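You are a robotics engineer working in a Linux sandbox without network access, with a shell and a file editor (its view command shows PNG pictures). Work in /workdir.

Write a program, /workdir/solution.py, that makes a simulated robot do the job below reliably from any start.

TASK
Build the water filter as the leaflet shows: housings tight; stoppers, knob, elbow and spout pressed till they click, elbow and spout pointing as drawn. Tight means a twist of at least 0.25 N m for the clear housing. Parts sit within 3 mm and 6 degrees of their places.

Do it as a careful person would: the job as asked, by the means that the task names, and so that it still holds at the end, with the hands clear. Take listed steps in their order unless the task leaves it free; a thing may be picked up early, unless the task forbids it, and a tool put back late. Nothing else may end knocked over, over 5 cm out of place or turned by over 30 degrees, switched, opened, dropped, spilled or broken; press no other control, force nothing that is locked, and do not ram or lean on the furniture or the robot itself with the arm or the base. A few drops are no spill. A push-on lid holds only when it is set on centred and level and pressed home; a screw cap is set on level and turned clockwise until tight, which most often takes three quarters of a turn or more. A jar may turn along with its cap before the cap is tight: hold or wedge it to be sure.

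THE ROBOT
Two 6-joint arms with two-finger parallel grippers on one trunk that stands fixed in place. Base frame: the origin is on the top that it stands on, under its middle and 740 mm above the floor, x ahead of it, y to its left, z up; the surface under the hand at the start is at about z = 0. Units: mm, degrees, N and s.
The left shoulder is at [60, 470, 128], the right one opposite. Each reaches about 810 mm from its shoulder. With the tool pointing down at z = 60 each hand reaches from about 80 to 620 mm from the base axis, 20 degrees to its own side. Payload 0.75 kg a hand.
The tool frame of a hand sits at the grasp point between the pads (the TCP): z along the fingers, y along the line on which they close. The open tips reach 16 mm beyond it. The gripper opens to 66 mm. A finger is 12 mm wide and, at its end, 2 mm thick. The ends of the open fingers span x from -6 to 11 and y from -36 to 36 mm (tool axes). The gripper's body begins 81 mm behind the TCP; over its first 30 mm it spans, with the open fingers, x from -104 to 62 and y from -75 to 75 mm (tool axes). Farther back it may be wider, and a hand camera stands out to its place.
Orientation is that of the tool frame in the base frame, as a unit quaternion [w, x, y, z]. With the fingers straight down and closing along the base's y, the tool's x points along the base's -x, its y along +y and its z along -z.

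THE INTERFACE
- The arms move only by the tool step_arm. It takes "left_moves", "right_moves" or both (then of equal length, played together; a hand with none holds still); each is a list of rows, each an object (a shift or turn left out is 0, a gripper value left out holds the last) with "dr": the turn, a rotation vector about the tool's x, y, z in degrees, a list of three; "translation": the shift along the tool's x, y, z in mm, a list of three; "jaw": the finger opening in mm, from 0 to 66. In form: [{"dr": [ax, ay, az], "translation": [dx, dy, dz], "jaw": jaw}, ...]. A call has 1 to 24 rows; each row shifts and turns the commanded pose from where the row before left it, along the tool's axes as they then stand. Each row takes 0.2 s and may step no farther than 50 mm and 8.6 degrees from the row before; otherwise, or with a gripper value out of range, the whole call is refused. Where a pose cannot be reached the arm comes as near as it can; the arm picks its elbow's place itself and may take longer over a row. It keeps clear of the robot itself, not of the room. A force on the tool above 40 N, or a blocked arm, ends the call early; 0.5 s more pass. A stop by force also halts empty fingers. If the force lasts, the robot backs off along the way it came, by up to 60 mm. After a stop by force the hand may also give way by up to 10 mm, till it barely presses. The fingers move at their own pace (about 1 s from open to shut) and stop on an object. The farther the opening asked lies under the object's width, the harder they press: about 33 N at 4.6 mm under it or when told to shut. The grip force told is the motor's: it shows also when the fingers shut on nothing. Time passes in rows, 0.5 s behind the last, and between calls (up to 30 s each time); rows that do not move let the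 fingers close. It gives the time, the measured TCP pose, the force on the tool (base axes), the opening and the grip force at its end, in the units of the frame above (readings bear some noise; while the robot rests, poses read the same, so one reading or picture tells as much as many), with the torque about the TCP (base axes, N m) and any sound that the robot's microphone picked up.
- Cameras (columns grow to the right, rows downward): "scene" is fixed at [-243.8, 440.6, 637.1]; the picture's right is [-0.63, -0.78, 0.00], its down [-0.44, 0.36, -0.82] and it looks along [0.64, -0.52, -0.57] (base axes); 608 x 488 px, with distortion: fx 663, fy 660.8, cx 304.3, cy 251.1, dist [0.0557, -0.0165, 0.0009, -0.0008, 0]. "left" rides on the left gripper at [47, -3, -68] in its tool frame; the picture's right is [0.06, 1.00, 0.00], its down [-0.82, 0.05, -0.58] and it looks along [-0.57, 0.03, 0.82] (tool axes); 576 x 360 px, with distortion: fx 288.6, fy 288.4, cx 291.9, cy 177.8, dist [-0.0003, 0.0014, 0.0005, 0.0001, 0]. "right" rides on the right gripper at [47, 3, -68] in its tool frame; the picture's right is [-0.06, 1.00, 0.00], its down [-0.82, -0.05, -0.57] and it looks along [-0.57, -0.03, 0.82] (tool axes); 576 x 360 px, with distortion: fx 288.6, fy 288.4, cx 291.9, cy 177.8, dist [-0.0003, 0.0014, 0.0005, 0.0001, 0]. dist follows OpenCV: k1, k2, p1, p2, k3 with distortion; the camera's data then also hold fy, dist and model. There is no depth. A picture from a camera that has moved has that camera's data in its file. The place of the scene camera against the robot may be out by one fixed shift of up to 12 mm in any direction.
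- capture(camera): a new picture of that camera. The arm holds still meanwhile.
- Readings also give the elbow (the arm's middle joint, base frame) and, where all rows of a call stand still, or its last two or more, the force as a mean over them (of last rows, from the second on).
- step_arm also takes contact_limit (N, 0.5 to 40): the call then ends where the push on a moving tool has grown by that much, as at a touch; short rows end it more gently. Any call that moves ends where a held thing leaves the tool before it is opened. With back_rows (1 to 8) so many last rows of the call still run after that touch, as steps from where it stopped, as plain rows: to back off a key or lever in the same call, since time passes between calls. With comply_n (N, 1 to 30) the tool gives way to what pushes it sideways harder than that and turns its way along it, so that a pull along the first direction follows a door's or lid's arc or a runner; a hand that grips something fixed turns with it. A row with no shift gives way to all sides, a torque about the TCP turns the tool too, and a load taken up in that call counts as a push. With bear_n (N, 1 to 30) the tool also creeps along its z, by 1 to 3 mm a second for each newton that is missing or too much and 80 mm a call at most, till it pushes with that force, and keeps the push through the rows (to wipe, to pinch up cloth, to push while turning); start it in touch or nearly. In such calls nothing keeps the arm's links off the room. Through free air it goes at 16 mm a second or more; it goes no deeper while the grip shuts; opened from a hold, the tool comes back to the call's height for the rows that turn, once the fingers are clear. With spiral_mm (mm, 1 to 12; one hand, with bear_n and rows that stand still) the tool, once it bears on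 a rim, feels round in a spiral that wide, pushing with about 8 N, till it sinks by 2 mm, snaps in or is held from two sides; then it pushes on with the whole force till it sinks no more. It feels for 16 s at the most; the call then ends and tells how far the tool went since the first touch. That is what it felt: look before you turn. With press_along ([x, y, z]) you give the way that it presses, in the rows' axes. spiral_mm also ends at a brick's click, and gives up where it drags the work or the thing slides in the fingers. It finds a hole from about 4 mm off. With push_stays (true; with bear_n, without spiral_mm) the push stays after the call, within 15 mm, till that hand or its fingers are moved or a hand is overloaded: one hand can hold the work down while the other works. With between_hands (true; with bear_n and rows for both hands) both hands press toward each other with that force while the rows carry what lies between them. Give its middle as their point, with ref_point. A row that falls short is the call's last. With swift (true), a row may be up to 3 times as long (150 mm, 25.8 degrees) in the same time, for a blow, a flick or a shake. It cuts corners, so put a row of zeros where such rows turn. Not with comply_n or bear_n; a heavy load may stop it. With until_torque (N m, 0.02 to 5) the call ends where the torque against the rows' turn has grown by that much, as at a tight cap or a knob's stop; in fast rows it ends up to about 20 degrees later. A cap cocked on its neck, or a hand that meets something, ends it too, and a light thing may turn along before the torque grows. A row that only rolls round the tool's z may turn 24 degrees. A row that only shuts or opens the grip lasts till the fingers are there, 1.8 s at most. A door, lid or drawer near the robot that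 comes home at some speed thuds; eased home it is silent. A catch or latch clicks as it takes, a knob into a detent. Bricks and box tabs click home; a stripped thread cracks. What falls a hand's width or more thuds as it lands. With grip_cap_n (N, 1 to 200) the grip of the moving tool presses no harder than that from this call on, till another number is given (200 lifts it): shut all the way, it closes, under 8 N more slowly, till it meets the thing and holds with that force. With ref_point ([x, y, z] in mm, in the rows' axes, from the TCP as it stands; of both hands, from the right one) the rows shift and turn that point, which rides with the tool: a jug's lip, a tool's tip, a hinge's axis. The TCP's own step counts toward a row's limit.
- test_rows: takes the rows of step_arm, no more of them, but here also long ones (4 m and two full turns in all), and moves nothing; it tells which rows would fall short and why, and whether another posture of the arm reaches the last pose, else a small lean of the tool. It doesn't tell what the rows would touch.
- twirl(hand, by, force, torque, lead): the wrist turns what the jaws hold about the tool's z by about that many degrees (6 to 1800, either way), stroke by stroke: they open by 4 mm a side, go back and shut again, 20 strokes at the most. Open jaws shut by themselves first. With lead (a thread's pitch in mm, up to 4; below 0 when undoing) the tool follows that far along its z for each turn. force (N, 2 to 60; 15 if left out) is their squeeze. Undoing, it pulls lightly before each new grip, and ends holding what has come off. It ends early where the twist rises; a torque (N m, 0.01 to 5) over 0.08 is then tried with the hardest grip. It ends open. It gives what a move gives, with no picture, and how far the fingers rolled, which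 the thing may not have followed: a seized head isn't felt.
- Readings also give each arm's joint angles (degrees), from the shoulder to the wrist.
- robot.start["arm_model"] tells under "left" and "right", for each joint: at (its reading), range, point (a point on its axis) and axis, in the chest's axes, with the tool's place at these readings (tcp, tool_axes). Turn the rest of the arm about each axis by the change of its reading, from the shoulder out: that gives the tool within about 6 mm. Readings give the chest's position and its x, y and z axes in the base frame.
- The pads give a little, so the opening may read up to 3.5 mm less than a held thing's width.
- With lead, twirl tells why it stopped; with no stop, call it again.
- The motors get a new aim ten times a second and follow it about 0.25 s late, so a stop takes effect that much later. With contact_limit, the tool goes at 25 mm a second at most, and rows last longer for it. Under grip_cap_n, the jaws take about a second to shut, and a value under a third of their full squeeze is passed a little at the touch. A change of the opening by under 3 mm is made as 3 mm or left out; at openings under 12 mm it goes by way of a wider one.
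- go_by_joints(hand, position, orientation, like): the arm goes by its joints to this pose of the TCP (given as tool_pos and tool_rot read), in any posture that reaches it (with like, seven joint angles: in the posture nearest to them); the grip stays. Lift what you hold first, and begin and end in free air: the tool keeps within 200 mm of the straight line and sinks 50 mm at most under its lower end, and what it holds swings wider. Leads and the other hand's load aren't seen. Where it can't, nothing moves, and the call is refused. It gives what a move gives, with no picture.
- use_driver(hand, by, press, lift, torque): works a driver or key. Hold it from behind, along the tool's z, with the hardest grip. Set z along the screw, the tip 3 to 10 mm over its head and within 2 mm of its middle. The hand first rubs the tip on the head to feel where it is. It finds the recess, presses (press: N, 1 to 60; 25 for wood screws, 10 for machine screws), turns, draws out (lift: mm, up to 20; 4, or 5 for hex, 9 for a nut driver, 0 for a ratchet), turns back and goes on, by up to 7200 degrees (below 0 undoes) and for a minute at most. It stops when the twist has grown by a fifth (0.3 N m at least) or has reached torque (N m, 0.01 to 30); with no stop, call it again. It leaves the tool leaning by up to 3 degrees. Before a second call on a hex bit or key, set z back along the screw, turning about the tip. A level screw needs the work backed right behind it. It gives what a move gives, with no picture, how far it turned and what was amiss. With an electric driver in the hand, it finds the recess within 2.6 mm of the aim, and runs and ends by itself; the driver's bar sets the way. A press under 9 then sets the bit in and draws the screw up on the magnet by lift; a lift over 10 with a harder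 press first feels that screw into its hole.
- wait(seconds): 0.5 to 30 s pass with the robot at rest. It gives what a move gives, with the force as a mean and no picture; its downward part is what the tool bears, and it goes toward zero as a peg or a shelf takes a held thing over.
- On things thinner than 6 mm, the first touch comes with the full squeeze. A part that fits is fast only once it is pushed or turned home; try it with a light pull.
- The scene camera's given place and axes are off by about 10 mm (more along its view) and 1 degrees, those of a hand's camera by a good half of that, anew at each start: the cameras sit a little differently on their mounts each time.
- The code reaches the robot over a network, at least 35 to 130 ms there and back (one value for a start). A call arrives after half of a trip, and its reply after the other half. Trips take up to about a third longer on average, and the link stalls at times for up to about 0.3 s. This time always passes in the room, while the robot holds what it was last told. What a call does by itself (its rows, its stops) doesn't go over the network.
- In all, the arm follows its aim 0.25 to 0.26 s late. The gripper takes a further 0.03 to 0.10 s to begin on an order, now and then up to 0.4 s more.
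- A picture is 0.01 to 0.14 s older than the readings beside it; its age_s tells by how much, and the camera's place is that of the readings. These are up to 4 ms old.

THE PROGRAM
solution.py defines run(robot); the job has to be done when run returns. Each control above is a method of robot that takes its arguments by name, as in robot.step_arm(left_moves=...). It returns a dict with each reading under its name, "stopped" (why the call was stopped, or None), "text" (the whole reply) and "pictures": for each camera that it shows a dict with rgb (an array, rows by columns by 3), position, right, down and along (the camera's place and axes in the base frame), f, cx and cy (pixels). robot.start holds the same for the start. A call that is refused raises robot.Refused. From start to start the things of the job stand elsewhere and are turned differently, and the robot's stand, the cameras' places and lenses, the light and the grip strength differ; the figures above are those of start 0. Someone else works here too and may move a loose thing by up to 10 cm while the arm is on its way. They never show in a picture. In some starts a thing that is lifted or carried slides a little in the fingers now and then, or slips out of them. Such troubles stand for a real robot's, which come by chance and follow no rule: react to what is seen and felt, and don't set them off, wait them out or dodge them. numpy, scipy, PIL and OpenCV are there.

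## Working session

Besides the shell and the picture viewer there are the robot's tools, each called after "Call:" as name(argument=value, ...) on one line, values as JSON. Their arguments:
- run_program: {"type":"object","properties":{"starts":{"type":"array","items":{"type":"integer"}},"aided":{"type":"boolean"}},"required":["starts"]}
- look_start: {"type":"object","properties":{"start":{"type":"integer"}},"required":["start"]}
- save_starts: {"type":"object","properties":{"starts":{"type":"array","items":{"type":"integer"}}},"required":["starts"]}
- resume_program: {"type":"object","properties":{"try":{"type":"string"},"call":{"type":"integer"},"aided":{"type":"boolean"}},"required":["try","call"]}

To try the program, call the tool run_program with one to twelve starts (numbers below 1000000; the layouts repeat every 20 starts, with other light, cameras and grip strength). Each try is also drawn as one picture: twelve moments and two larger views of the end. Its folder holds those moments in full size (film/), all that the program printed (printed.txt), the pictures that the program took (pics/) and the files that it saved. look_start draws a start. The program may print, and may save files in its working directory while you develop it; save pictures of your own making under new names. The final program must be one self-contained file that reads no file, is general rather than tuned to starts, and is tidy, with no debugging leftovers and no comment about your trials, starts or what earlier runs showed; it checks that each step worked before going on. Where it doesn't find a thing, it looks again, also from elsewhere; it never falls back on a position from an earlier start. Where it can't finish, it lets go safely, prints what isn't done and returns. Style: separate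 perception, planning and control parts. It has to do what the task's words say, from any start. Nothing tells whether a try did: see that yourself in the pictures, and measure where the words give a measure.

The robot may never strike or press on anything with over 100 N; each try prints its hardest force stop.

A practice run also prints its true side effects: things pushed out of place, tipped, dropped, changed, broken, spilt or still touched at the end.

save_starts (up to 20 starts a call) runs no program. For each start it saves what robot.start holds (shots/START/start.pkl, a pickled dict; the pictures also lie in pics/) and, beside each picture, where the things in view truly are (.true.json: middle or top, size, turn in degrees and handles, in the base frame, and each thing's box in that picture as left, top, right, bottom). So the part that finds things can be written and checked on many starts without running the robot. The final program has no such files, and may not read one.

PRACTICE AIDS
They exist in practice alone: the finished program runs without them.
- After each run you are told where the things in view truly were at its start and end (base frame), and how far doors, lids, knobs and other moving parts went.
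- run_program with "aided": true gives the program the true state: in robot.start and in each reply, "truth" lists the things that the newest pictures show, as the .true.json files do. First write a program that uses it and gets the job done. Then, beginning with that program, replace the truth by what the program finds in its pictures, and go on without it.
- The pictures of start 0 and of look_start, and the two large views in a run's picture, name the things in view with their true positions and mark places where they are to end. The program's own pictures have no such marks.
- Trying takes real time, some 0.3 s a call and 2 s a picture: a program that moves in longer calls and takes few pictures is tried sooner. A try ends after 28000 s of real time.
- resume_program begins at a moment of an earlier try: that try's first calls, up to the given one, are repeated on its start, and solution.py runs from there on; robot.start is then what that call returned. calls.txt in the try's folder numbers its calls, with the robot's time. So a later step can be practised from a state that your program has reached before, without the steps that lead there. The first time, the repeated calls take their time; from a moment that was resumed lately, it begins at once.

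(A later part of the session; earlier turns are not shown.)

Call:
run_program(starts=[500,501,502,503,504,505,506,507,508,509], aided=false)

```text
start 500: the program ran to its end; ended at 1526 s after 927 calls; force stops 0; side effects: none; picture: runs/068_start500/film.png
truly, at the start (base frame, mm): filter base middle [365.0, -134.0, 33.0], turned 110.0 degrees; seal ring middle [316.0, 274.0, 14.0], turned -90.0 degrees; sediment cartridge middle [493.0, 106.0, 49.0], turned -90.0 degrees; seal ring middle [316.0, 190.0, 14.0], turned -90.0 degrees; carbon cartridge middle [493.0, 274.0, 49.0], turned -90.0 degrees; seal ring middle [316.0, 106.0, 14.0], turned -90.0 degrees; ceramic cartridge middle [493.0, 190.0, 49.0], turned -90.0 degrees; drip catcher middle [354.0, -493.0, 14.0], turned -111.0 degrees; green stopper middle [413.0, 274.0, 13.0], turned -90.0 degrees; clear housing middle [496.0, -366.0, 72.0], turned -90.0 degrees; green stopper middle [379.0, 174.0, 13.0], turned -43.0 degrees; clear housing middle [496.0, -450.0, 72.0], turned -90.0 degrees; green stopper middle [402.0, 233.0, 13.0], turned 163.0 degrees; clear housing middle [496.0, -534.0, 72.0], turned -90.0 degrees; inlet elbow middle [383.0, -362.0, 12.0], turned 178.0 degrees; valve knob middle [313.0, -375.0, 13.0], turned -90.0 degrees
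truly, at the end (base frame, mm): filter base middle [365.0, -134.0, 33.0], turned 110.0 degrees; seal ring middle [301.0, -56.0, 34.0], turned 80.0 degrees; sediment cartridge middle [365.0, -235.0, 94.0], turned 124.0 degrees; seal ring middle [334.0, -146.0, 35.0], turned 154.0 degrees; carbon cartridge middle [333.0, -146.0, 94.0], turned -41.0 degrees; seal ring middle [365.0, -236.0, 35.0], turned 124.0 degrees; ceramic cartridge middle [301.0, -56.0, 94.0], turned -175.0 degrees; drip catcher middle [398.0, -91.0, 42.0], turned 110.0 degrees; green stopper middle [301.0, -56.0, 140.0], turned 49.0 degrees; clear housing middle [301.0, -56.0, 105.0], turned -32.0 degrees; clear housing middle [365.0, -235.0, 105.0], turned -119.0 degrees; clear housing middle [333.0, -146.0, 105.0], turned -122.0 degrees; inlet elbow middle [449.0, -238.0, 52.0], turned 110.0 degrees; valve knob middle [424.0, -168.0, 46.0], turned -70.0 degrees; spout middle [382.0, -48.0, 110.0], turned 110.0 degrees; parts tray middle [397.0, -451.0, 12.0], turned -90.0 degrees

start 501: the program ran to its end; ended at 1577 s after 842 calls; force stops 0; side effects: none; picture: runs/068_start501/film.png
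truly, at the start (base frame, mm): filter base middle [268.0, -112.0, 33.0], turned 153.0 degrees; seal ring middle [259.0, 275.0, 14.0], turned -90.0 degrees; sediment cartridge middle [435.0, 106.0, 49.0], turned -90.0 degrees; seal ring middle [258.0, 191.0, 14.0], turned -90.0 degrees; carbon cartridge middle [436.0, 274.0, 49.0], turned -90.0 degrees; seal ring middle [258.0, 107.0, 14.0], turned -90.0 degrees; ceramic cartridge middle [435.0, 190.0, 49.0], turned -90.0 degrees; drip catcher middle [258.0, -471.0, 14.0], turned -170.0 degrees; green stopper middle [356.0, 275.0, 13.0], turned -90.0 degrees; clear housing middle [443.0, -363.0, 72.0], turned -90.0 degrees; green stopper middle [375.0, 224.0, 13.0], turned 143.0 degrees; clear housing middle [443.0, -447.0, 72.0], turned -90.0 degrees; green stopper middle [341.0, 146.0, 13.0], turned 38.0 degrees; clear housing middle [442.0, -531.0, 72.0], turned -90.0 degrees; inlet elbow middle [379.0, -332.0, 14.0], turned -55.0 degrees; valve knob middle [294.0, -377.0, 13.0], turned -105.0 degrees
truly, at the end (base frame, mm): filter base middle [268.0, -113.0, 33.0], turned 153.0 degrees; seal ring middle [169.0, -100.0, 35.0], turned 63.0 degrees; sediment cartridge middle [337.0, -187.0, 94.0], turned -103.0 degrees; seal ring middle [252.0, -143.0, 35.0], turned 47.0 degrees; carbon cartridge middle [253.0, -143.0, 94.0], turned -133.0 degrees; seal ring middle [338.0, -188.0, 35.0], turned 122.0 degrees; ceramic cartridge middle [168.0, -100.0, 94.0], turned 164.0 degrees; drip catcher middle [265.0, -62.0, 46.0], turned 154.0 degrees; green stopper middle [168.0, -100.0, 140.0], turned 44.0 degrees; clear housing middle [337.0, -187.0, 105.0], turned -77.0 degrees; green stopper middle [253.0, -143.0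, 140.0], turned -64.0 degrees; clear housing middle [168.0, -100.0, 105.0], turned 126.0 degrees; clear housing middle [253.0, -144.0, 105.0], turned 57.0 degrees; inlet elbow middle [401.0, -131.0, 52.0], turned 153.0 degrees; valve knob middle [335.0, -98.0, 46.0], turned 3.0 degrees; spout middle [356.0, -490.0, 80.0], turned -90.0 degrees
Stopped: no grasp brings the drip catcher to its seat. Not mounted: drip catcher, spout.

start 502: the program ran to its end; ended at 1648 s after 956 calls; force stops 0; side effects: none; picture: runs/068_start502/film.png
truly, at the start (base frame, mm): filter base middle [378.0, -106.0, 33.0], turned 3.0 degrees; seal ring middle [303.0, 331.0, 14.0], turned -87.0 degrees; sediment cartridge middle [488.0, 172.0, 49.0], turned -87.0 degrees; seal ring middle [307.0, 247.0, 14.0], turned -87.0 degrees; carbon cartridge middle [480.0, 340.0, 49.0], turned -87.0 degrees; seal ring middle [311.0, 163.0, 14.0], turned -87.0 degrees; ceramic cartridge middle [484.0, 256.0, 49.0], turned -87.0 degrees; drip catcher middle [309.0, -410.0, 14.0], turned -17.0 degrees; green stopper middle [400.0, 336.0, 13.0], turned -87.0 degrees; clear housing middle [496.0, -316.0, 72.0], turned -90.0 degrees; green stopper middle [320.0, 98.0, 12.0], turned -175.0 degrees; clear housing middle [496.0, -400.0, 72.0], turned -90.0 degrees; green stopper middle [428.0, 227.0, 13.0], turned -122.0 degrees; clear housing middle [496.0, -484.0, 72.0], turned -90.0 degrees; inlet elbow middle [423.0, -283.0, 14.0], turned -17.0 degrees; valve knob middle [313.0, -325.0, 13.0], turned -90.0 degrees
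truly, at the end (base frame, mm): filter base middle [372.0, -115.0, 33.0], turned -2.0 degrees; seal ring middle [373.0, -80.0, 34.0], turned 76.0 degrees; sediment cartridge middle [279.0, -78.0, 94.0], turned -163.0 degrees; seal ring middle [279.0, -78.0, 35.0], turned 46.0 degrees; carbon cartridge middle [374.0, -82.0, 94.0], turned -151.0 degrees; seal ring middle [469.0, -84.0, 35.0], turned -74.0 degrees; ceramic cartridge middle [468.0, -85.0, 94.0], turned 120.0 degrees; drip catcher middle [400.0, -161.0, 42.0], turned 178.0 degrees; green stopper middle [279.0, -78.0, 140.0], turned 46.0 degrees; clear housing middle [374.0, -81.0, 105.0], turned -143.0 degrees; green stopper middle [468.0, -85.0, 140.0], turned -148.0 degrees; clear housing middle [468.0, -85.0, 105.0], turned -171.0 degrees; clear housing middle [279.0, -77.0, 105.0], turned 157.0 degrees; inlet elbow middle [244.0, -154.0, 52.0], turned -2.0 degrees; valve knob middle [319.0, -157.0, 46.0], turned 118.0 degrees; spout middle [446.0, -161.0, 110.0], turned -3.0 degrees

start 503: the program ran to its end; ended at 1471 s after 891 calls; force stops 0; side effects: none; picture: runs/068_start503/film.png
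truly, at the start (base frame, mm): filter base middle [353.0, -4.0, 33.0], turned 169.0 degrees; seal ring middle [309.0, 391.0, 14.0], turned -90.0 degrees; sediment cartridge middle [485.0, 222.0, 49.0], turned -90.0 degrees; seal ring middle [309.0, 307.0, 14.0], turned -90.0 degrees; carbon cartridge middle [486.0, 390.0, 49.0], turned -90.0 degrees; seal ring middle [308.0, 223.0, 14.0], turned -90.0 degrees; ceramic cartridge middle [486.0, 306.0, 49.0], turned -90.0 degrees; drip catcher middle [323.0, -356.0, 14.0], turned 152.0 degrees; green stopper middle [406.0, 390.0, 13.0], turned -90.0 degrees; clear housing middle [493.0, -261.0, 72.0], turned -90.0 degrees; green stopper middle [415.0, 151.0, 9.0], turned -179.0 degrees; clear housing middle [494.0, -345.0, 72.0], turned -90.0 degrees; green stopper middle [384.0, 335.0, 13.0], turned 139.0 degrees; clear housing middle [494.0, -429.0, 72.0], turned -90.0 degrees; inlet elbow middle [415.0, -293.0, 12.0], turned -52.0 degrees; valve knob middle [352.0, -278.0, 13.0], turned 77.0 degrees
truly, at the end (base frame, mm): filter base middle [353.0, -4.0, 33.0], turned 169.0 degrees; seal ring middle [438.0, -55.0, 35.0], turned 18.0 degrees; sediment cartridge middle [439.0, -55.0, 94.0], turned -132.0 degrees; seal ring middle [346.0, -37.0, 35.0], turned 48.0 degrees; carbon cartridge middle [346.0, -36.0, 94.0], turned -134.0 degrees; seal ring middle [252.0, -19.0, 34.0], turned 19.0 degrees; ceramic cartridge middle [252.0, -18.0, 94.0], turned -131.0 degrees; drip catcher middle [332.0, 46.0, 42.0], turned 168.0 degrees; clear housing middle [346.0, -37.0, 105.0], turned -59.0 degrees; clear housing middle [439.0, -55.0, 105.0], turned 60.0 degrees; clear housing middle [253.0, -19.0, 105.0], turned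 -44.0 degrees; inlet elbow middle [485.0, 15.0, 52.0], turned 169.0 degrees; valve knob middle [412.0, 30.0, 46.0], turned -9.0 degrees; spout middle [287.0, 55.0, 110.0], turned 169.0 degrees; parts tray middle [395.0, -345.0, 12.0], turned -90.0 degrees; parts tray middle [391.0, 306.0, 6.0], turned -90.0 degrees

start 504: the program ran to its end; ended at 1321 s after 840 calls; force stops 0; side effects: none; picture: runs/068_start504/film.png
truly, at the start (base frame, mm): filter base middle [280.0, -127.0, 33.0], turned -116.0 degrees; seal ring middle [266.0, 274.0, 14.0], turned -90.0 degrees; sediment cartridge middle [443.0, 106.0, 49.0], turned -90.0 degrees; seal ring middle [266.0, 190.0, 14.0], turned -90.0 degrees; carbon cartridge middle [443.0, 274.0, 49.0], turned -90.0 degrees; seal ring middle [266.0, 106.0, 14.0], turned -90.0 degrees; ceramic cartridge middle [443.0, 190.0, 49.0], turned -90.0 degrees; drip catcher middle [287.0, -487.0, 14.0], turned -26.0 degrees; green stopper middle [363.0, 274.0, 13.0], turned -90.0 degrees; clear housing middle [446.0, -366.0, 72.0], turned -90.0 degrees; green stopper middle [322.0, 82.0, 13.0], turned 47.0 degrees; clear housing middle [446.0, -450.0, 72.0], turned -90.0 degrees; green stopper middle [387.0, 205.0, 13.0], turned 63.0 degrees; clear housing middle [446.0, -534.0, 72.0], turned -90.0 degrees; inlet elbow middle [369.0, -401.0, 12.0], turned -49.0 degrees; valve knob middle [294.0, -397.0, 13.0], turned 153.0 degrees
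truly, at the end (base frame, mm): filter base middle [279.0, -127.0, 33.0], turned -116.0 degrees; seal ring middle [268.0, -227.0, 35.0], turned 151.0 degrees; sediment cartridge middle [351.0, -57.0, 94.0], turned -146.0 degrees; carbon cartridge middle [310.0, -142.0, 94.0], turned -132.0 degrees; seal ring middle [310.0, -144.0, 35.0], turned 108.0 degrees; ceramic cartridge middle [268.0, -228.0, 94.0], turned 154.0 degrees; drip catcher middle [226.0, -135.0, 42.0], turned 64.0 degrees; clear housing middle [310.0, -142.0, 105.0], turned 120.0 degrees; clear housing middle [268.0, -228.0, 105.0], turned -135.0 degrees; clear housing middle [352.0, -57.0, 105.0], turned -137.0 degrees; inlet elbow middle [295.0, 5.0, 52.0], turned -117.0 degrees; valve knob middle [263.0, -61.0, 46.0], turned -159.0 degrees; spout middle [207.0, -177.0, 110.0], turned -116.0 degrees; parts tray middle [348.0, -449.0, 12.0], turned -90.0 degrees; red towel middle [448.0, 541.0, 23.0], its own corners [[488.0, 570.0, 6.0], [494.0, 658.0, 15.0], [461.0, 527.0, 56.0], [370.0, 423.0, 1.0]], 20% lying open

start 505: the program ran to its end; ended at 1380 s after 850 calls; force stops 0; side effects: none; picture: runs/068_start505/film.png
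truly, at the start (base frame, mm): filter base middle [309.0, -67.0, 33.0], turned 5.0 degrees; seal ring middle [316.0, 324.0, 14.0], turned -90.0 degrees; sediment cartridge middle [493.0, 156.0, 49.0], turned -90.0 degrees; seal ring middle [316.0, 240.0, 14.0], turned -90.0 degrees; carbon cartridge middle [493.0, 324.0, 49.0], turned -90.0 degrees; seal ring middle [316.0, 156.0, 14.0], turned -90.0 degrees; ceramic cartridge middle [493.0, 240.0, 49.0], turned -90.0 degrees; drip catcher middle [313.0, -455.0, 14.0], turned 139.0 degrees; green stopper middle [413.0, 324.0, 13.0], turned -90.0 degrees; clear housing middle [496.0, -316.0, 72.0], turned -90.0 degrees; green stopper middle [393.0, 91.0, 12.0], turned 176.0 degrees; clear housing middle [496.0, -400.0, 72.0], turned -90.0 degrees; green stopper middle [390.0, 198.0, 13.0], turned 164.0 degrees; clear housing middle [496.0, -484.0, 72.0], turned -90.0 degrees; inlet elbow middle [393.0, -322.0, 24.0], turned -90.0 degrees; valve knob middle [347.0, -333.0, 13.0], turned 7.0 degrees
truly, at the end (base frame, mm): filter base middle [306.0, -74.0, 33.0], turned 3.0 degrees; seal ring middle [400.0, -35.0, 35.0], turned 94.0 degrees; sediment cartridge middle [210.0, -44.0, 94.0], turned -102.0 degrees; seal ring middle [210.0, -44.0, 35.0], turned 48.0 degrees; carbon cartridge middle [305.0, -40.0, 94.0], turned -117.0 degrees; seal ring middle [304.0, -40.0, 35.0], turned -101.0 degrees; ceramic cartridge middle [399.0, -35.0, 94.0], turned -135.0 degrees; drip catcher middle [338.0, -117.0, 42.0], turned 3.0 degrees; green stopper middle [305.0, -40.0, 140.0], turned 104.0 degrees; clear housing middle [305.0, -40.0, 105.0], turned -92.0 degrees; green stopper middle [399.0, -35.0, 140.0], turned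 31.0 degrees; clear housing middle [400.0, -35.0, 105.0], turned -154.0 degrees; green stopper middle [210.0, -44.0, 140.0], turned -103.0 degrees; clear housing middle [210.0, -45.0, 105.0], turned 178.0 degrees; inlet elbow middle [182.0, -124.0, 52.0], turned 4.0 degrees; valve knob middle [257.0, -120.0, 46.0], turned 101.0 degrees

start 506: the program ran to its end; ended at 1312 s after 826 calls; force stops 0; side effects: none; picture: runs/068_start506/film.png
truly, at the start (base frame, mm): filter base middle [282.0, -28.0, 33.0], turned 7.0 degrees; seal ring middle [266.0, 374.0, 14.0], turned -90.0 degrees; sediment cartridge middle [443.0, 206.0, 49.0], turned -90.0 degrees; seal ring middle [266.0, 290.0, 14.0], turned -90.0 degrees; carbon cartridge middle [443.0, 374.0, 49.0], turned -90.0 degrees; seal ring middle [266.0, 206.0, 14.0], turned -90.0 degrees; ceramic cartridge middle [443.0, 290.0, 49.0], turned -90.0 degrees; drip catcher middle [285.0, -413.0, 14.0], turned 144.0 degrees; green stopper middle [363.0, 374.0, 13.0], turned -90.0 degrees; clear housing middle [446.0, -266.0, 72.0], turned -90.0 degrees; green stopper middle [363.0, 290.0, 13.0], turned -90.0 degrees; clear housing middle [446.0, -350.0, 72.0], turned -90.0 degrees; green stopper middle [384.0, 225.0, 13.0], turned -143.0 degrees; clear housing middle [446.0, -434.0, 72.0], turned -90.0 degrees; inlet elbow middle [327.0, -292.0, 12.0], turned -114.0 degrees; valve knob middle [298.0, -249.0, 13.0], turned -155.0 degrees
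truly, at the end (base frame, mm): filter base middle [281.0, -28.0, 33.0], turned 6.0 degrees; seal ring middle [371.0, 16.0, 35.0], turned 96.0 degrees; sediment cartridge middle [183.0, -4.0, 94.0], turned -114.0 degrees; seal ring middle [183.0, -4.0, 35.0], turned 44.0 degrees; carbon cartridge middle [277.0, 6.0, 94.0], turned 46.0 degrees; seal ring middle [277.0, 6.0, 34.0], turned -84.0 degrees; ceramic cartridge middle [372.0, 16.0, 94.0], turned -114.0 degrees; drip catcher middle [315.0, -70.0, 42.0], turned 6.0 degrees; clear housing middle [372.0, 15.0, 105.0], turned -60.0 degrees; clear housing middle [277.0, 5.0, 105.0], turned -164.0 degrees; clear housing middle [183.0, -5.0, 105.0], turned -133.0 degrees; inlet elbow middle [160.0, -85.0, 52.0], turned 6.0 degrees; valve knob middle [234.0, -78.0, 46.0], turned 31.0 degrees; spout middle [361.0, -64.0, 110.0], turned 5.0 degrees; parts tray middle [346.0, -351.0, 12.0], turned -90.0 degrees; red towel middle [449.0, 640.0, 23.0], its own corners [[488.0, 670.0, 6.0], [494.0, 757.0, 15.0], [461.0, 627.0, 56.0], [371.0, 523.0, 1.0]], 20% lying open

start 507: the program ran to its end; ended at 1594 s after 964 calls; force stops 0; side effects: none; picture: runs/068_start507/film.png
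truly, at the start (base frame, mm): filter base middle [285.0, -87.0, 33.0], turned -148.0 degrees; seal ring middle [263.0, 328.0, 14.0], turned -91.0 degrees; sediment cartridge middle [436.0, 156.0, 49.0], turned -91.0 degrees; seal ring middle [261.0, 244.0, 14.0], turned -91.0 degrees; carbon cartridge middle [440.0, 323.0, 49.0], turned -91.0 degrees; seal ring middle [259.0, 160.0, 14.0], turned -91.0 degrees; ceramic cartridge middle [438.0, 240.0, 49.0], turned -91.0 degrees; drip catcher middle [273.0, -395.0, 14.0], turned 72.0 degrees; green stopper middle [360.0, 325.0, 13.0], turned -91.0 degrees; clear housing middle [446.0, -316.0, 72.0], turned -90.0 degrees; green stopper middle [341.0, 259.0, 13.0], turned 47.0 degrees; clear housing middle [446.0, -400.0, 72.0], turned -90.0 degrees; green stopper middle [327.0, 122.0, 13.0], turned 83.0 degrees; clear housing middle [446.0, -484.0, 72.0], turned -90.0 degrees; inlet elbow middle [349.0, -310.0, 12.0], turned 99.0 degrees; valve knob middle [263.0, -325.0, 13.0], turned -90.0 degrees
truly, at the end (base frame, mm): filter base middle [285.0, -88.0, 33.0], turned -148.0 degrees; seal ring middle [305.0, -117.0, 34.0], turned 35.0 degrees; sediment cartridge middle [383.0, -65.0, 94.0], turned -148.0 degrees; carbon cartridge middle [304.0, -117.0, 94.0], turned 18.0 degrees; seal ring middle [224.0, -167.0, 35.0], turned 65.0 degrees; ceramic cartridge middle [223.0, -168.0, 94.0], turned -134.0 degrees; drip catcher middle [236.0, -67.0, 42.0], turned 33.0 degrees; clear housing middle [303.0, -117.0, 105.0], turned 43.0 degrees; clear housing middle [223.0, -168.0, 105.0], turned -163.0 degrees; clear housing middle [384.0, -66.0, 105.0], turned -165.0 degrees; inlet elbow middle [368.0, 17.0,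 52.0], turned -149.0 degrees; valve knob middle [305.0, -23.0, 46.0], turned 18.0 degrees; spout middle [198.0, -92.0, 110.0], turned -148.0 degrees; parts tray middle [344.0, -400.0, 12.0], turned -89.0 degrees; red towel middle [449.0, 590.0, 23.0], its own corners [[488.0, 620.0, 6.0], [494.0, 707.0, 15.0], [461.0, 577.0, 56.0], [371.0, 473.0, 1.0]], 20% lying open; parts tray middle [343.0, 242.0, 6.0], turned -91.0 degrees

start 508: the program ran to its end; ended at 1335 s after 827 calls; force stops 0; side effects: none; picture: runs/068_start508/film.png
truly, at the start (base frame, mm): filter base middle [320.0, -92.0, 33.0], turned 96.0 degrees; seal ring middle [316.0, 324.0, 14.0], turned -90.0 degrees; sediment cartridge middle [493.0, 156.0, 49.0], turned -90.0 degrees; seal ring middle [316.0, 240.0, 14.0], turned -90.0 degrees; carbon cartridge middle [493.0, 324.0, 49.0], turned -90.0 degrees; seal ring middle [316.0, 156.0, 14.0], turned -90.0 degrees; ceramic cartridge middle [493.0, 240.0, 49.0], turned -90.0 degrees; drip catcher middle [321.0, -421.0, 14.0], turned 69.0 degrees; green stopper middle [413.0, 324.0, 13.0], turned -90.0 degrees; clear housing middle [496.0, -316.0, 72.0], turned -90.0 degrees; green stopper middle [429.0, 273.0, 13.0], turned -175.0 degrees; clear housing middle [496.0, -400.0, 72.0], turned -90.0 degrees; green stopper middle [414.0, 119.0, 13.0], turned 113.0 degrees; clear housing middle [496.0, -484.0, 72.0], turned -90.0 degrees; inlet elbow middle [419.0, -305.0, 12.0], turned 77.0 degrees; valve knob middle [374.0, -305.0, 13.0], turned 161.0 degrees
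truly, at the end (base frame, mm): filter base middle [319.0, -92.0, 33.0], turned 95.0 degrees; seal ring middle [277.0, 0.0, 35.0], turned 23.0 degrees; sediment cartridge middle [294.0, -189.0, 94.0], turned 155.0 degrees; seal ring middle [286.0, -94.0, 35.0], turned 19.0 degrees; carbon cartridge middle [285.0, -95.0, 94.0], turned -132.0 degrees; seal ring middle [294.0, -189.0, 35.0], turned 110.0 degrees; ceramic cartridge middle [276.0, 0.0, 94.0], turned -115.0 degrees; drip catcher middle [361.0, -58.0, 42.0], turned -85.0 degrees; clear housing middle [277.0, 0.0, 105.0], turned -44.0 degrees; green stopper middle [285.0, -95.0, 140.0], turned -20.0 degrees; clear housing middle [286.0, -95.0, 105.0], turned 136.0 degrees; green stopper middle [294.0, -189.0, 140.0], turned 118.0 degrees; clear housing middle [294.0, -190.0, 105.0], turned -120.0 degrees; inlet elbow middle [375.0, -214.0, 52.0], turned 96.0 degrees; valve knob middle [368.0, -140.0, 46.0], turned -134.0 degrees; spout middle [356.0, -12.0, 110.0], turned 95.0 degrees

start 509: the program ran to its end; ended at 1374 s after 813 calls; force stops 0; side effects: none; picture: runs/068_start509/film.png
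truly, at the start (base frame, mm): filter base middle [326.0, -167.0, 33.0], turned -157.0 degrees; seal ring middle [316.0, 274.0, 14.0], turned -90.0 degrees; sediment cartridge middle [493.0, 106.0, 49.0], turned -90.0 degrees; seal ring middle [316.0, 190.0, 14.0], turned -90.0 degrees; carbon cartridge middle [493.0, 274.0, 49.0], turned -90.0 degrees; seal ring middle [316.0, 106.0, 14.0], turned -90.0 degrees; ceramic cartridge middle [493.0, 190.0, 49.0], turned -90.0 degrees; drip catcher middle [306.0, -509.0, 14.0], turned -130.0 degrees; green stopper middle [413.0, 274.0, 13.0], turned -90.0 degrees; clear housing middle [483.0, -360.0, 72.0], turned -88.0 degrees; green stopper middle [388.0, 72.0, 13.0], turned 80.0 degrees; clear housing middle [485.0, -444.0, 72.0], turned -88.0 degrees; green stopper middle [353.0, 42.0, 9.0], turned -103.0 degrees; clear housing middle [488.0, -528.0, 72.0], turned -88.0 degrees; inlet elbow middle [317.0, -423.0, 12.0], turned 150.0 degrees; valve knob middle [412.0, -365.0, 13.0], turned -83.0 degrees
truly, at the end (base frame, mm): filter base middle [325.0, -167.0, 33.0], turned -157.0 degrees; seal ring middle [252.0, -236.0, 35.0], turned 172.0 degrees; sediment cartridge middle [426.0, -161.0, 94.0], turned -82.0 degrees; seal ring middle [338.0, -199.0, 35.0], turned 53.0 degrees; carbon cartridge middle [338.0, -199.0, 94.0], turned -36.0 degrees; seal ring middle [426.0, -160.0, 34.0], turned -53.0 degrees; ceramic cartridge middle [251.0, -235.0, 94.0], turned 143.0 degrees; drip catcher middle [280.0, -139.0, 42.0], turned -157.0 degrees; green stopper middle [251.0, -235.0, 140.0], turned -8.0 degrees; clear housing middle [339.0, -198.0, 105.0], turned -85.0 degrees; clear housing middle [251.0, -236.0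, 105.0], turned -8.0 degrees; green stopper middle [426.0, -161.0, 140.0], turned 53.0 degrees; clear housing middle [426.0, -161.0, 105.0], turned -160.0 degrees; inlet elbow middle [424.0, -77.0, 52.0], turned -158.0 degrees; valve knob middle [356.0, -106.0, 46.0], turned -15.0 degrees; spout middle [238.0, -156.0, 110.0], turned -157.0 degrees
```

```bash
cd /workdir && for s in 500 501 502 503 504 505 506 507 508 509; do echo "$s: $(cat runs/068_start$s/printed.txt)"; done; cat dev/ends.py; python3 dev/ends.py 068_start500 068_start501 068_start502 068_start503 068_start504 068_start505 068_start506 068_start507 068_start508 068_start509; tail -70 runs/068_start501/calls.txt | cut -c1-220; ls runs/068_start501/pics | tail -40
```

```text
500: 
501: Stopped: no grasp brings the drip catcher to its seat. Not mounted: drip catcher, spout.
502: 
503: 
504: 
505: 
506: 
507: 
508: 
509: 
import sys,glob
from PIL import Image
rows=[]
for f in sys.argv[1:]:
    im=Image.open(f'runs/{f}/film.png').convert('RGB'); w,h=im.size
    row=Image.new('RGB',(1280+640,400)); row.paste(im.crop((0,600,w,h)),(0,0))
    p=sorted(glob.glob(f'runs/{f}/pics/*.png'))
    if p: row.paste(Image.open(p[-1]).convert('RGB').resize((640,400)),(1280,0))
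    rows.append(row)
out=Image.new('RGB',(1920,400*len(rows)))
for i,r in enumerate(rows): out.paste(r,(0,400*i))
out.save('view/a.jpg',quality=88)
773 1313.1 s step_arm
774 1314.6 s step_arm
775 1317.8 s step_arm
776 1318.6 s step_arm
777 1318.7 s capture
778 1319.6 s step_arm
779 1320.8 s step_arm
780 1321.6 s step_arm
781 1322.4 s step_arm
782 1323.2 s step_arm
783 1324.4 s step_arm
784 1326.4 s step_arm
785 1327.4 s step_arm
786 1332.9 s step_arm
787 1334.5 s step_arm
788 1334.6 s capture
789 1335.5 s step_arm
790 1336.3 s step_arm
791 1337.1 s step_arm
792 1337.9 s step_arm
793 1338.9 s step_arm
794 1339.8 s step_arm
795 1340.5 s step_arm
796 1341.4 s step_arm
797 1341.5 s capture
798 1342.8 s step_arm
799 1343.8 s step_arm
800 1345.4 s step_arm
801 1346.4 s step_arm
802 1348.2 s step_arm
803 1348.3 s capture
804 1350.4 s step_arm
805 1351.6 s step_arm
806 1351.7 s capture
807 1355.1 s step_arm
808 1355.2 s capture
809 1357.9 s step_arm
810 1358.0 s capture
811 1387.6 s step_arm
812 1391.8 s step_arm
813 1391.9 s capture
814 1395.2 s step_arm
815 1395.3 s capture
816 1398.4 s step_arm
817 1398.5 s capture
818 1429.4 s step_arm
819 1429.5 s capture
820 1432.8 s step_arm
821 1433.0 s capture
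822 1436.0 s step_arm
823 1436.1 s capture
824 1466.4 s step_arm
825 1466.5 s capture
826 1469.8 s step_arm
827 1469.9 s capture
828 1473.0 s step_arm
829 1473.0 s capture
830 1503.1 s step_arm
831 1503.2 s capture
832 1506.5 s step_arm
833 1506.6 s capture
834 1509.7 s step_arm
835 1509.8 s capture
836 1539.6 s step_arm
837 1539.7 s capture
838 1543.1 s step_arm
839 1543.2 s capture
840 1546.2 s step_arm
841 1546.3 s capture
842 1577.3 s step_arm
853_right.json
853_right.png
859_right.json
859_right.png
862_right.json
862_right.png
864_right.json
864_right.png
866_right.json
866_right.png
869_right.json
869_right.png
871_right.json
871_right.png
873_right.json
873_right.png
876_right.json
876_right.png
878_right.json
878_right.png
880_right.json
880_right.png
882_right.json
882_right.png
884_right.json
884_right.png
886_right.json
886_right.png
888_right.json
888_right.png
891_right.json
891_right.png
893_right.json
893_right.png
895_right.json
895_right.png
897_right.json
897_right.png
899_right.json
899_right.png
```

```bash
cd /workdir && wc -l src/*.py && cat src/o_job.py
```

```text
    99 src/a_geometry.py
   202 src/b_shapes.py
   159 src/c_parts.py
   100 src/d_kinematics.py
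   300 src/e_vision.py
   103 src/f_calibration.py
   207 src/g_finder.py
   175 src/h_world.py
   382 src/i_planner.py
   169 src/k_arm.py
    66 src/l_rig.py
   189 src/m_scout.py
   361 src/n_handler.py
   186 src/o_job.py
  2698 total


# =============================================================================
# The job: the leaflet's steps in their order, each checked before the next.
# =============================================================================

SETBACKS = 6
MOST_MOVES = 14
POINTING_TOLERANCES = (2.0, 2.5, 3.0, 4.0)
FULL_THREAD = 360 * THREAD_LENGTH / THREAD_PITCH
IN_ITS_SEAT, IN_ITS_SOCKET, ON_ITS_NECK = (2.6, 2.6, 5, 6), (6, 2.6, 7, 12), (9, 14, 10, 180)


def is_within(limits, thing, seat):
    """Whether a part is off a seat by less than these limits: sideways, upward, in tilt and in yaw."""
    miss = to_vector(inverse(seat) @ nearest_twin(thing.kind, thing.pose, seat))
    height = miss[2] - thing.kind.clicks
    return np.less([length(miss[:2]), max(height, -height / 2), length(miss[3:5]), abs(miss[5])], limits).all()


class Job:
    def __init__(self, robot):
        self.rig = Rig(robot)
        self.world = self.rig.world
        self.planner = Planner(self.world, self.rig.models)
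        self.handler, self.scout = Handler(self.rig, self.planner), Scout(self.rig)
        self.open_steps = [list(step) for step in STEPS]

    def build(self):
        for step in self.open_steps:
            passes = len(step) + 1
            while step:
                try:
                    self._mount(*step[0])
                    del step[0]
                except Failure as failure:
                    passes -= 1
                    if not passes:
                        raise GiveUp(str(failure)) from failure
                    step.append(step.pop(0))

    def _seat(self, kind, on_base):
        pose = self.world.base.pose @ on_base
        under = [thing for thing in self.world.all(*CARTRIDGES)
                 if kind is STOPPER and length((thing.pose - pose)[:2, 3]) < 10]
        return Place(pose @ kind.slant, [self.world.base] + under)

    def _mount(self, kind, on_base):
        """Brings a part of this kind to its seat and makes it fast, getting over setbacks on the way.

        For a part that has to point the way of the base, the whole base is measured anew.
        """
        self.world.base.sure &= kind.symmetry != 360
        setbacks = 0
        for _ in range(MOST_MOVES):
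            try:
                if self._advance(kind, on_base):
                    return
            except Failure as failure:
                self._recover(failure)
                setbacks += 3 if isinstance(failure, NoWay) else 1
                if setbacks >= SETBACKS:
                    raise
        raise Failure(f"the {kind.name} does not get to its seat")

    def _advance(self, kind, on_base):
        """Makes one move, and tells whether the seat is filled after it."""
        for thing in self.world.loose(BASE, kind):
            if not thing.sure and not self.scout.examine(thing):
                raise Lost(thing)
        for tray in self.world.all(RACKS[kind][0]) if kind in RACKS else []:
            if not tray.sure:
                self.scout.examine(tray)
        thing = self._bring(kind, on_base)
        if thing is None:
            return False
        thing.mounted = True
        try:
            if kind is HOUSING:
                self._tighten(thing, on_base)
            elif kind.clicks:
                self._click(thing, on_base)
        except Failure:
            thing.mounted = thing.sure = self.world.base.sure = False
            raise
        return True

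    def _bring(self, kind, on_base):
        """Moves a part to the seat or nearer to it. It gives the part that is in the seat, if any."""
        limits = ON_ITS_NECK if kind is HOUSING else IN_ITS_SOCKET if kind.clicks else IN_ITS_SEAT
        things, seat = self.world.loose(kind), self._seat(kind, on_base)
        for thing in list(things):
            if thing.clicked or is_within(limits, thing, self.world.base.pose @ on_base):
                return thing
            if any(is_within(limits, thing, other) for other in self.world.seats(kind)) and len(things) > 1:
                things.remove(thing)
        move = self.planner.next_move(things, seat)
        final = move.place is seat
        try:
            self.handler.put(self.handler.take(move), move, press=final and kind.clicks)
        except Failure as failure:
            if not isinstance(failure, Lost):
                self.planner.shun(move)
            raise
        return move.thing if final and (move.thing.clicked or self._sits(move.thing, on_base)) else None

    def _sits(self, thing, on_base):
        """Whether the part is in its seat. In doubt it takes a closer look."""
        limits = IN_ITS_SOCKET if thing.kind.clicks else IN_ITS_SEAT
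        if thing.sure and is_within(limits, thing, self.world.base.pose @ on_base):
            return True
        return is_within(limits, thing, self._inspect(thing, on_base))

    def _inspect(self, thing, on_base):
        """Looks at a part in its seat from three sides, and gives the seat's pose."""
        if not self.scout.examine(thing, [self.world.base.pose @ on_base]):
            raise Lost(thing)
        return self.world.base.pose @ on_base

    def _click(self, thing, on_base):
        """Presses a part until it has clicked. It can't be turned after that, so it is made to point right first."""
        for tolerance in POINTING_TOLERANCES:
            if thing.clicked:
                break
            if thing.kind.symmetry and askew(thing, self._inspect(thing, on_base)) > tolerance:
                self.handler.steer(thing, self.world.base.pose @ on_base)
            else:
                self.handler.press_home(thing)
        if not thing.clicked:
            raise Failure(f"the {thing.kind.name} does not click")
        if thing.kind.symmetry and askew(thing, self._inspect(thing, on_base)) > 6:
            print(f"The {thing.kind.name} has clicked, but does not point as drawn.")

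    def _tighten(self, thing, on_base):
        """Screws a housing down. One that binds too soon or never is unscrewed, to be set on anew."""
        turned = self.handler.screw(thing, self._seat(HOUSING, on_base), 1.6 * FULL_THREAD)
        if turned is not None:
            thing.sure = turned > 0.85 * FULL_THREAD
            if not thing.sure and not self.scout.examine(self.world.base):
                raise Lost(self.world.base)
            if self._sits(thing, shift(z=-THREAD_LENGTH) @ on_base):
                return
        self.handler.screw(thing, self._seat(HOUSING, on_base), -(turned or FULL_THREAD) - 90)
        raise Failure("the housing does not run down its thread")

    def _recover(self, failure):
        """Finds what is lost and empties the hands. Base and trays are loose and may have been pushed."""
        for thing in self.world.all(BASE, *TRAYS):
            thing.sure = False
        for _ in range(4):
            try:
                if isinstance(failure, Lost):
                    failure.thing.sure = False
                    self.scout.search(failure.thing)
                return self._empty_hands()
            except Failure as another:
                failure = another
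        raise GiveUp(str(failure))

    def _empty_hands(self):
        for arm in self.rig.arms.values():
            for _ in range(2):
                if arm.held and arm.hold.is_known and not arm.held.clicked:
                    with contextlib.suppress(NoWay, Stopped):
                        move = self.planner.set_aside(arm.held, arm.hold, arm.side, arm.tool @ arm.in_hand)
                        self.handler.put(self.rig.use(arm.side), move)
            if arm.held:
                self.handler.let_go(arm)

    def stand_clear(self):
        for arm in 2 * list(self.rig.arms.values()):
            with contextlib.suppress(Failure):
                self._empty_hands()
                self.rig.park(arm)


def run(robot):
    job = Job(robot)
    try:
        Survey(job.rig).run()
        job.build()
    except (GiveUp, Failure, robot.Refused) as reason:
        left = ", ".join(kind.name for step in job.open_steps for kind, _ in step)
        print(f"Stopped: {reason}. Not mounted: {left}.")
    finally:
        job.stand_clear()
```

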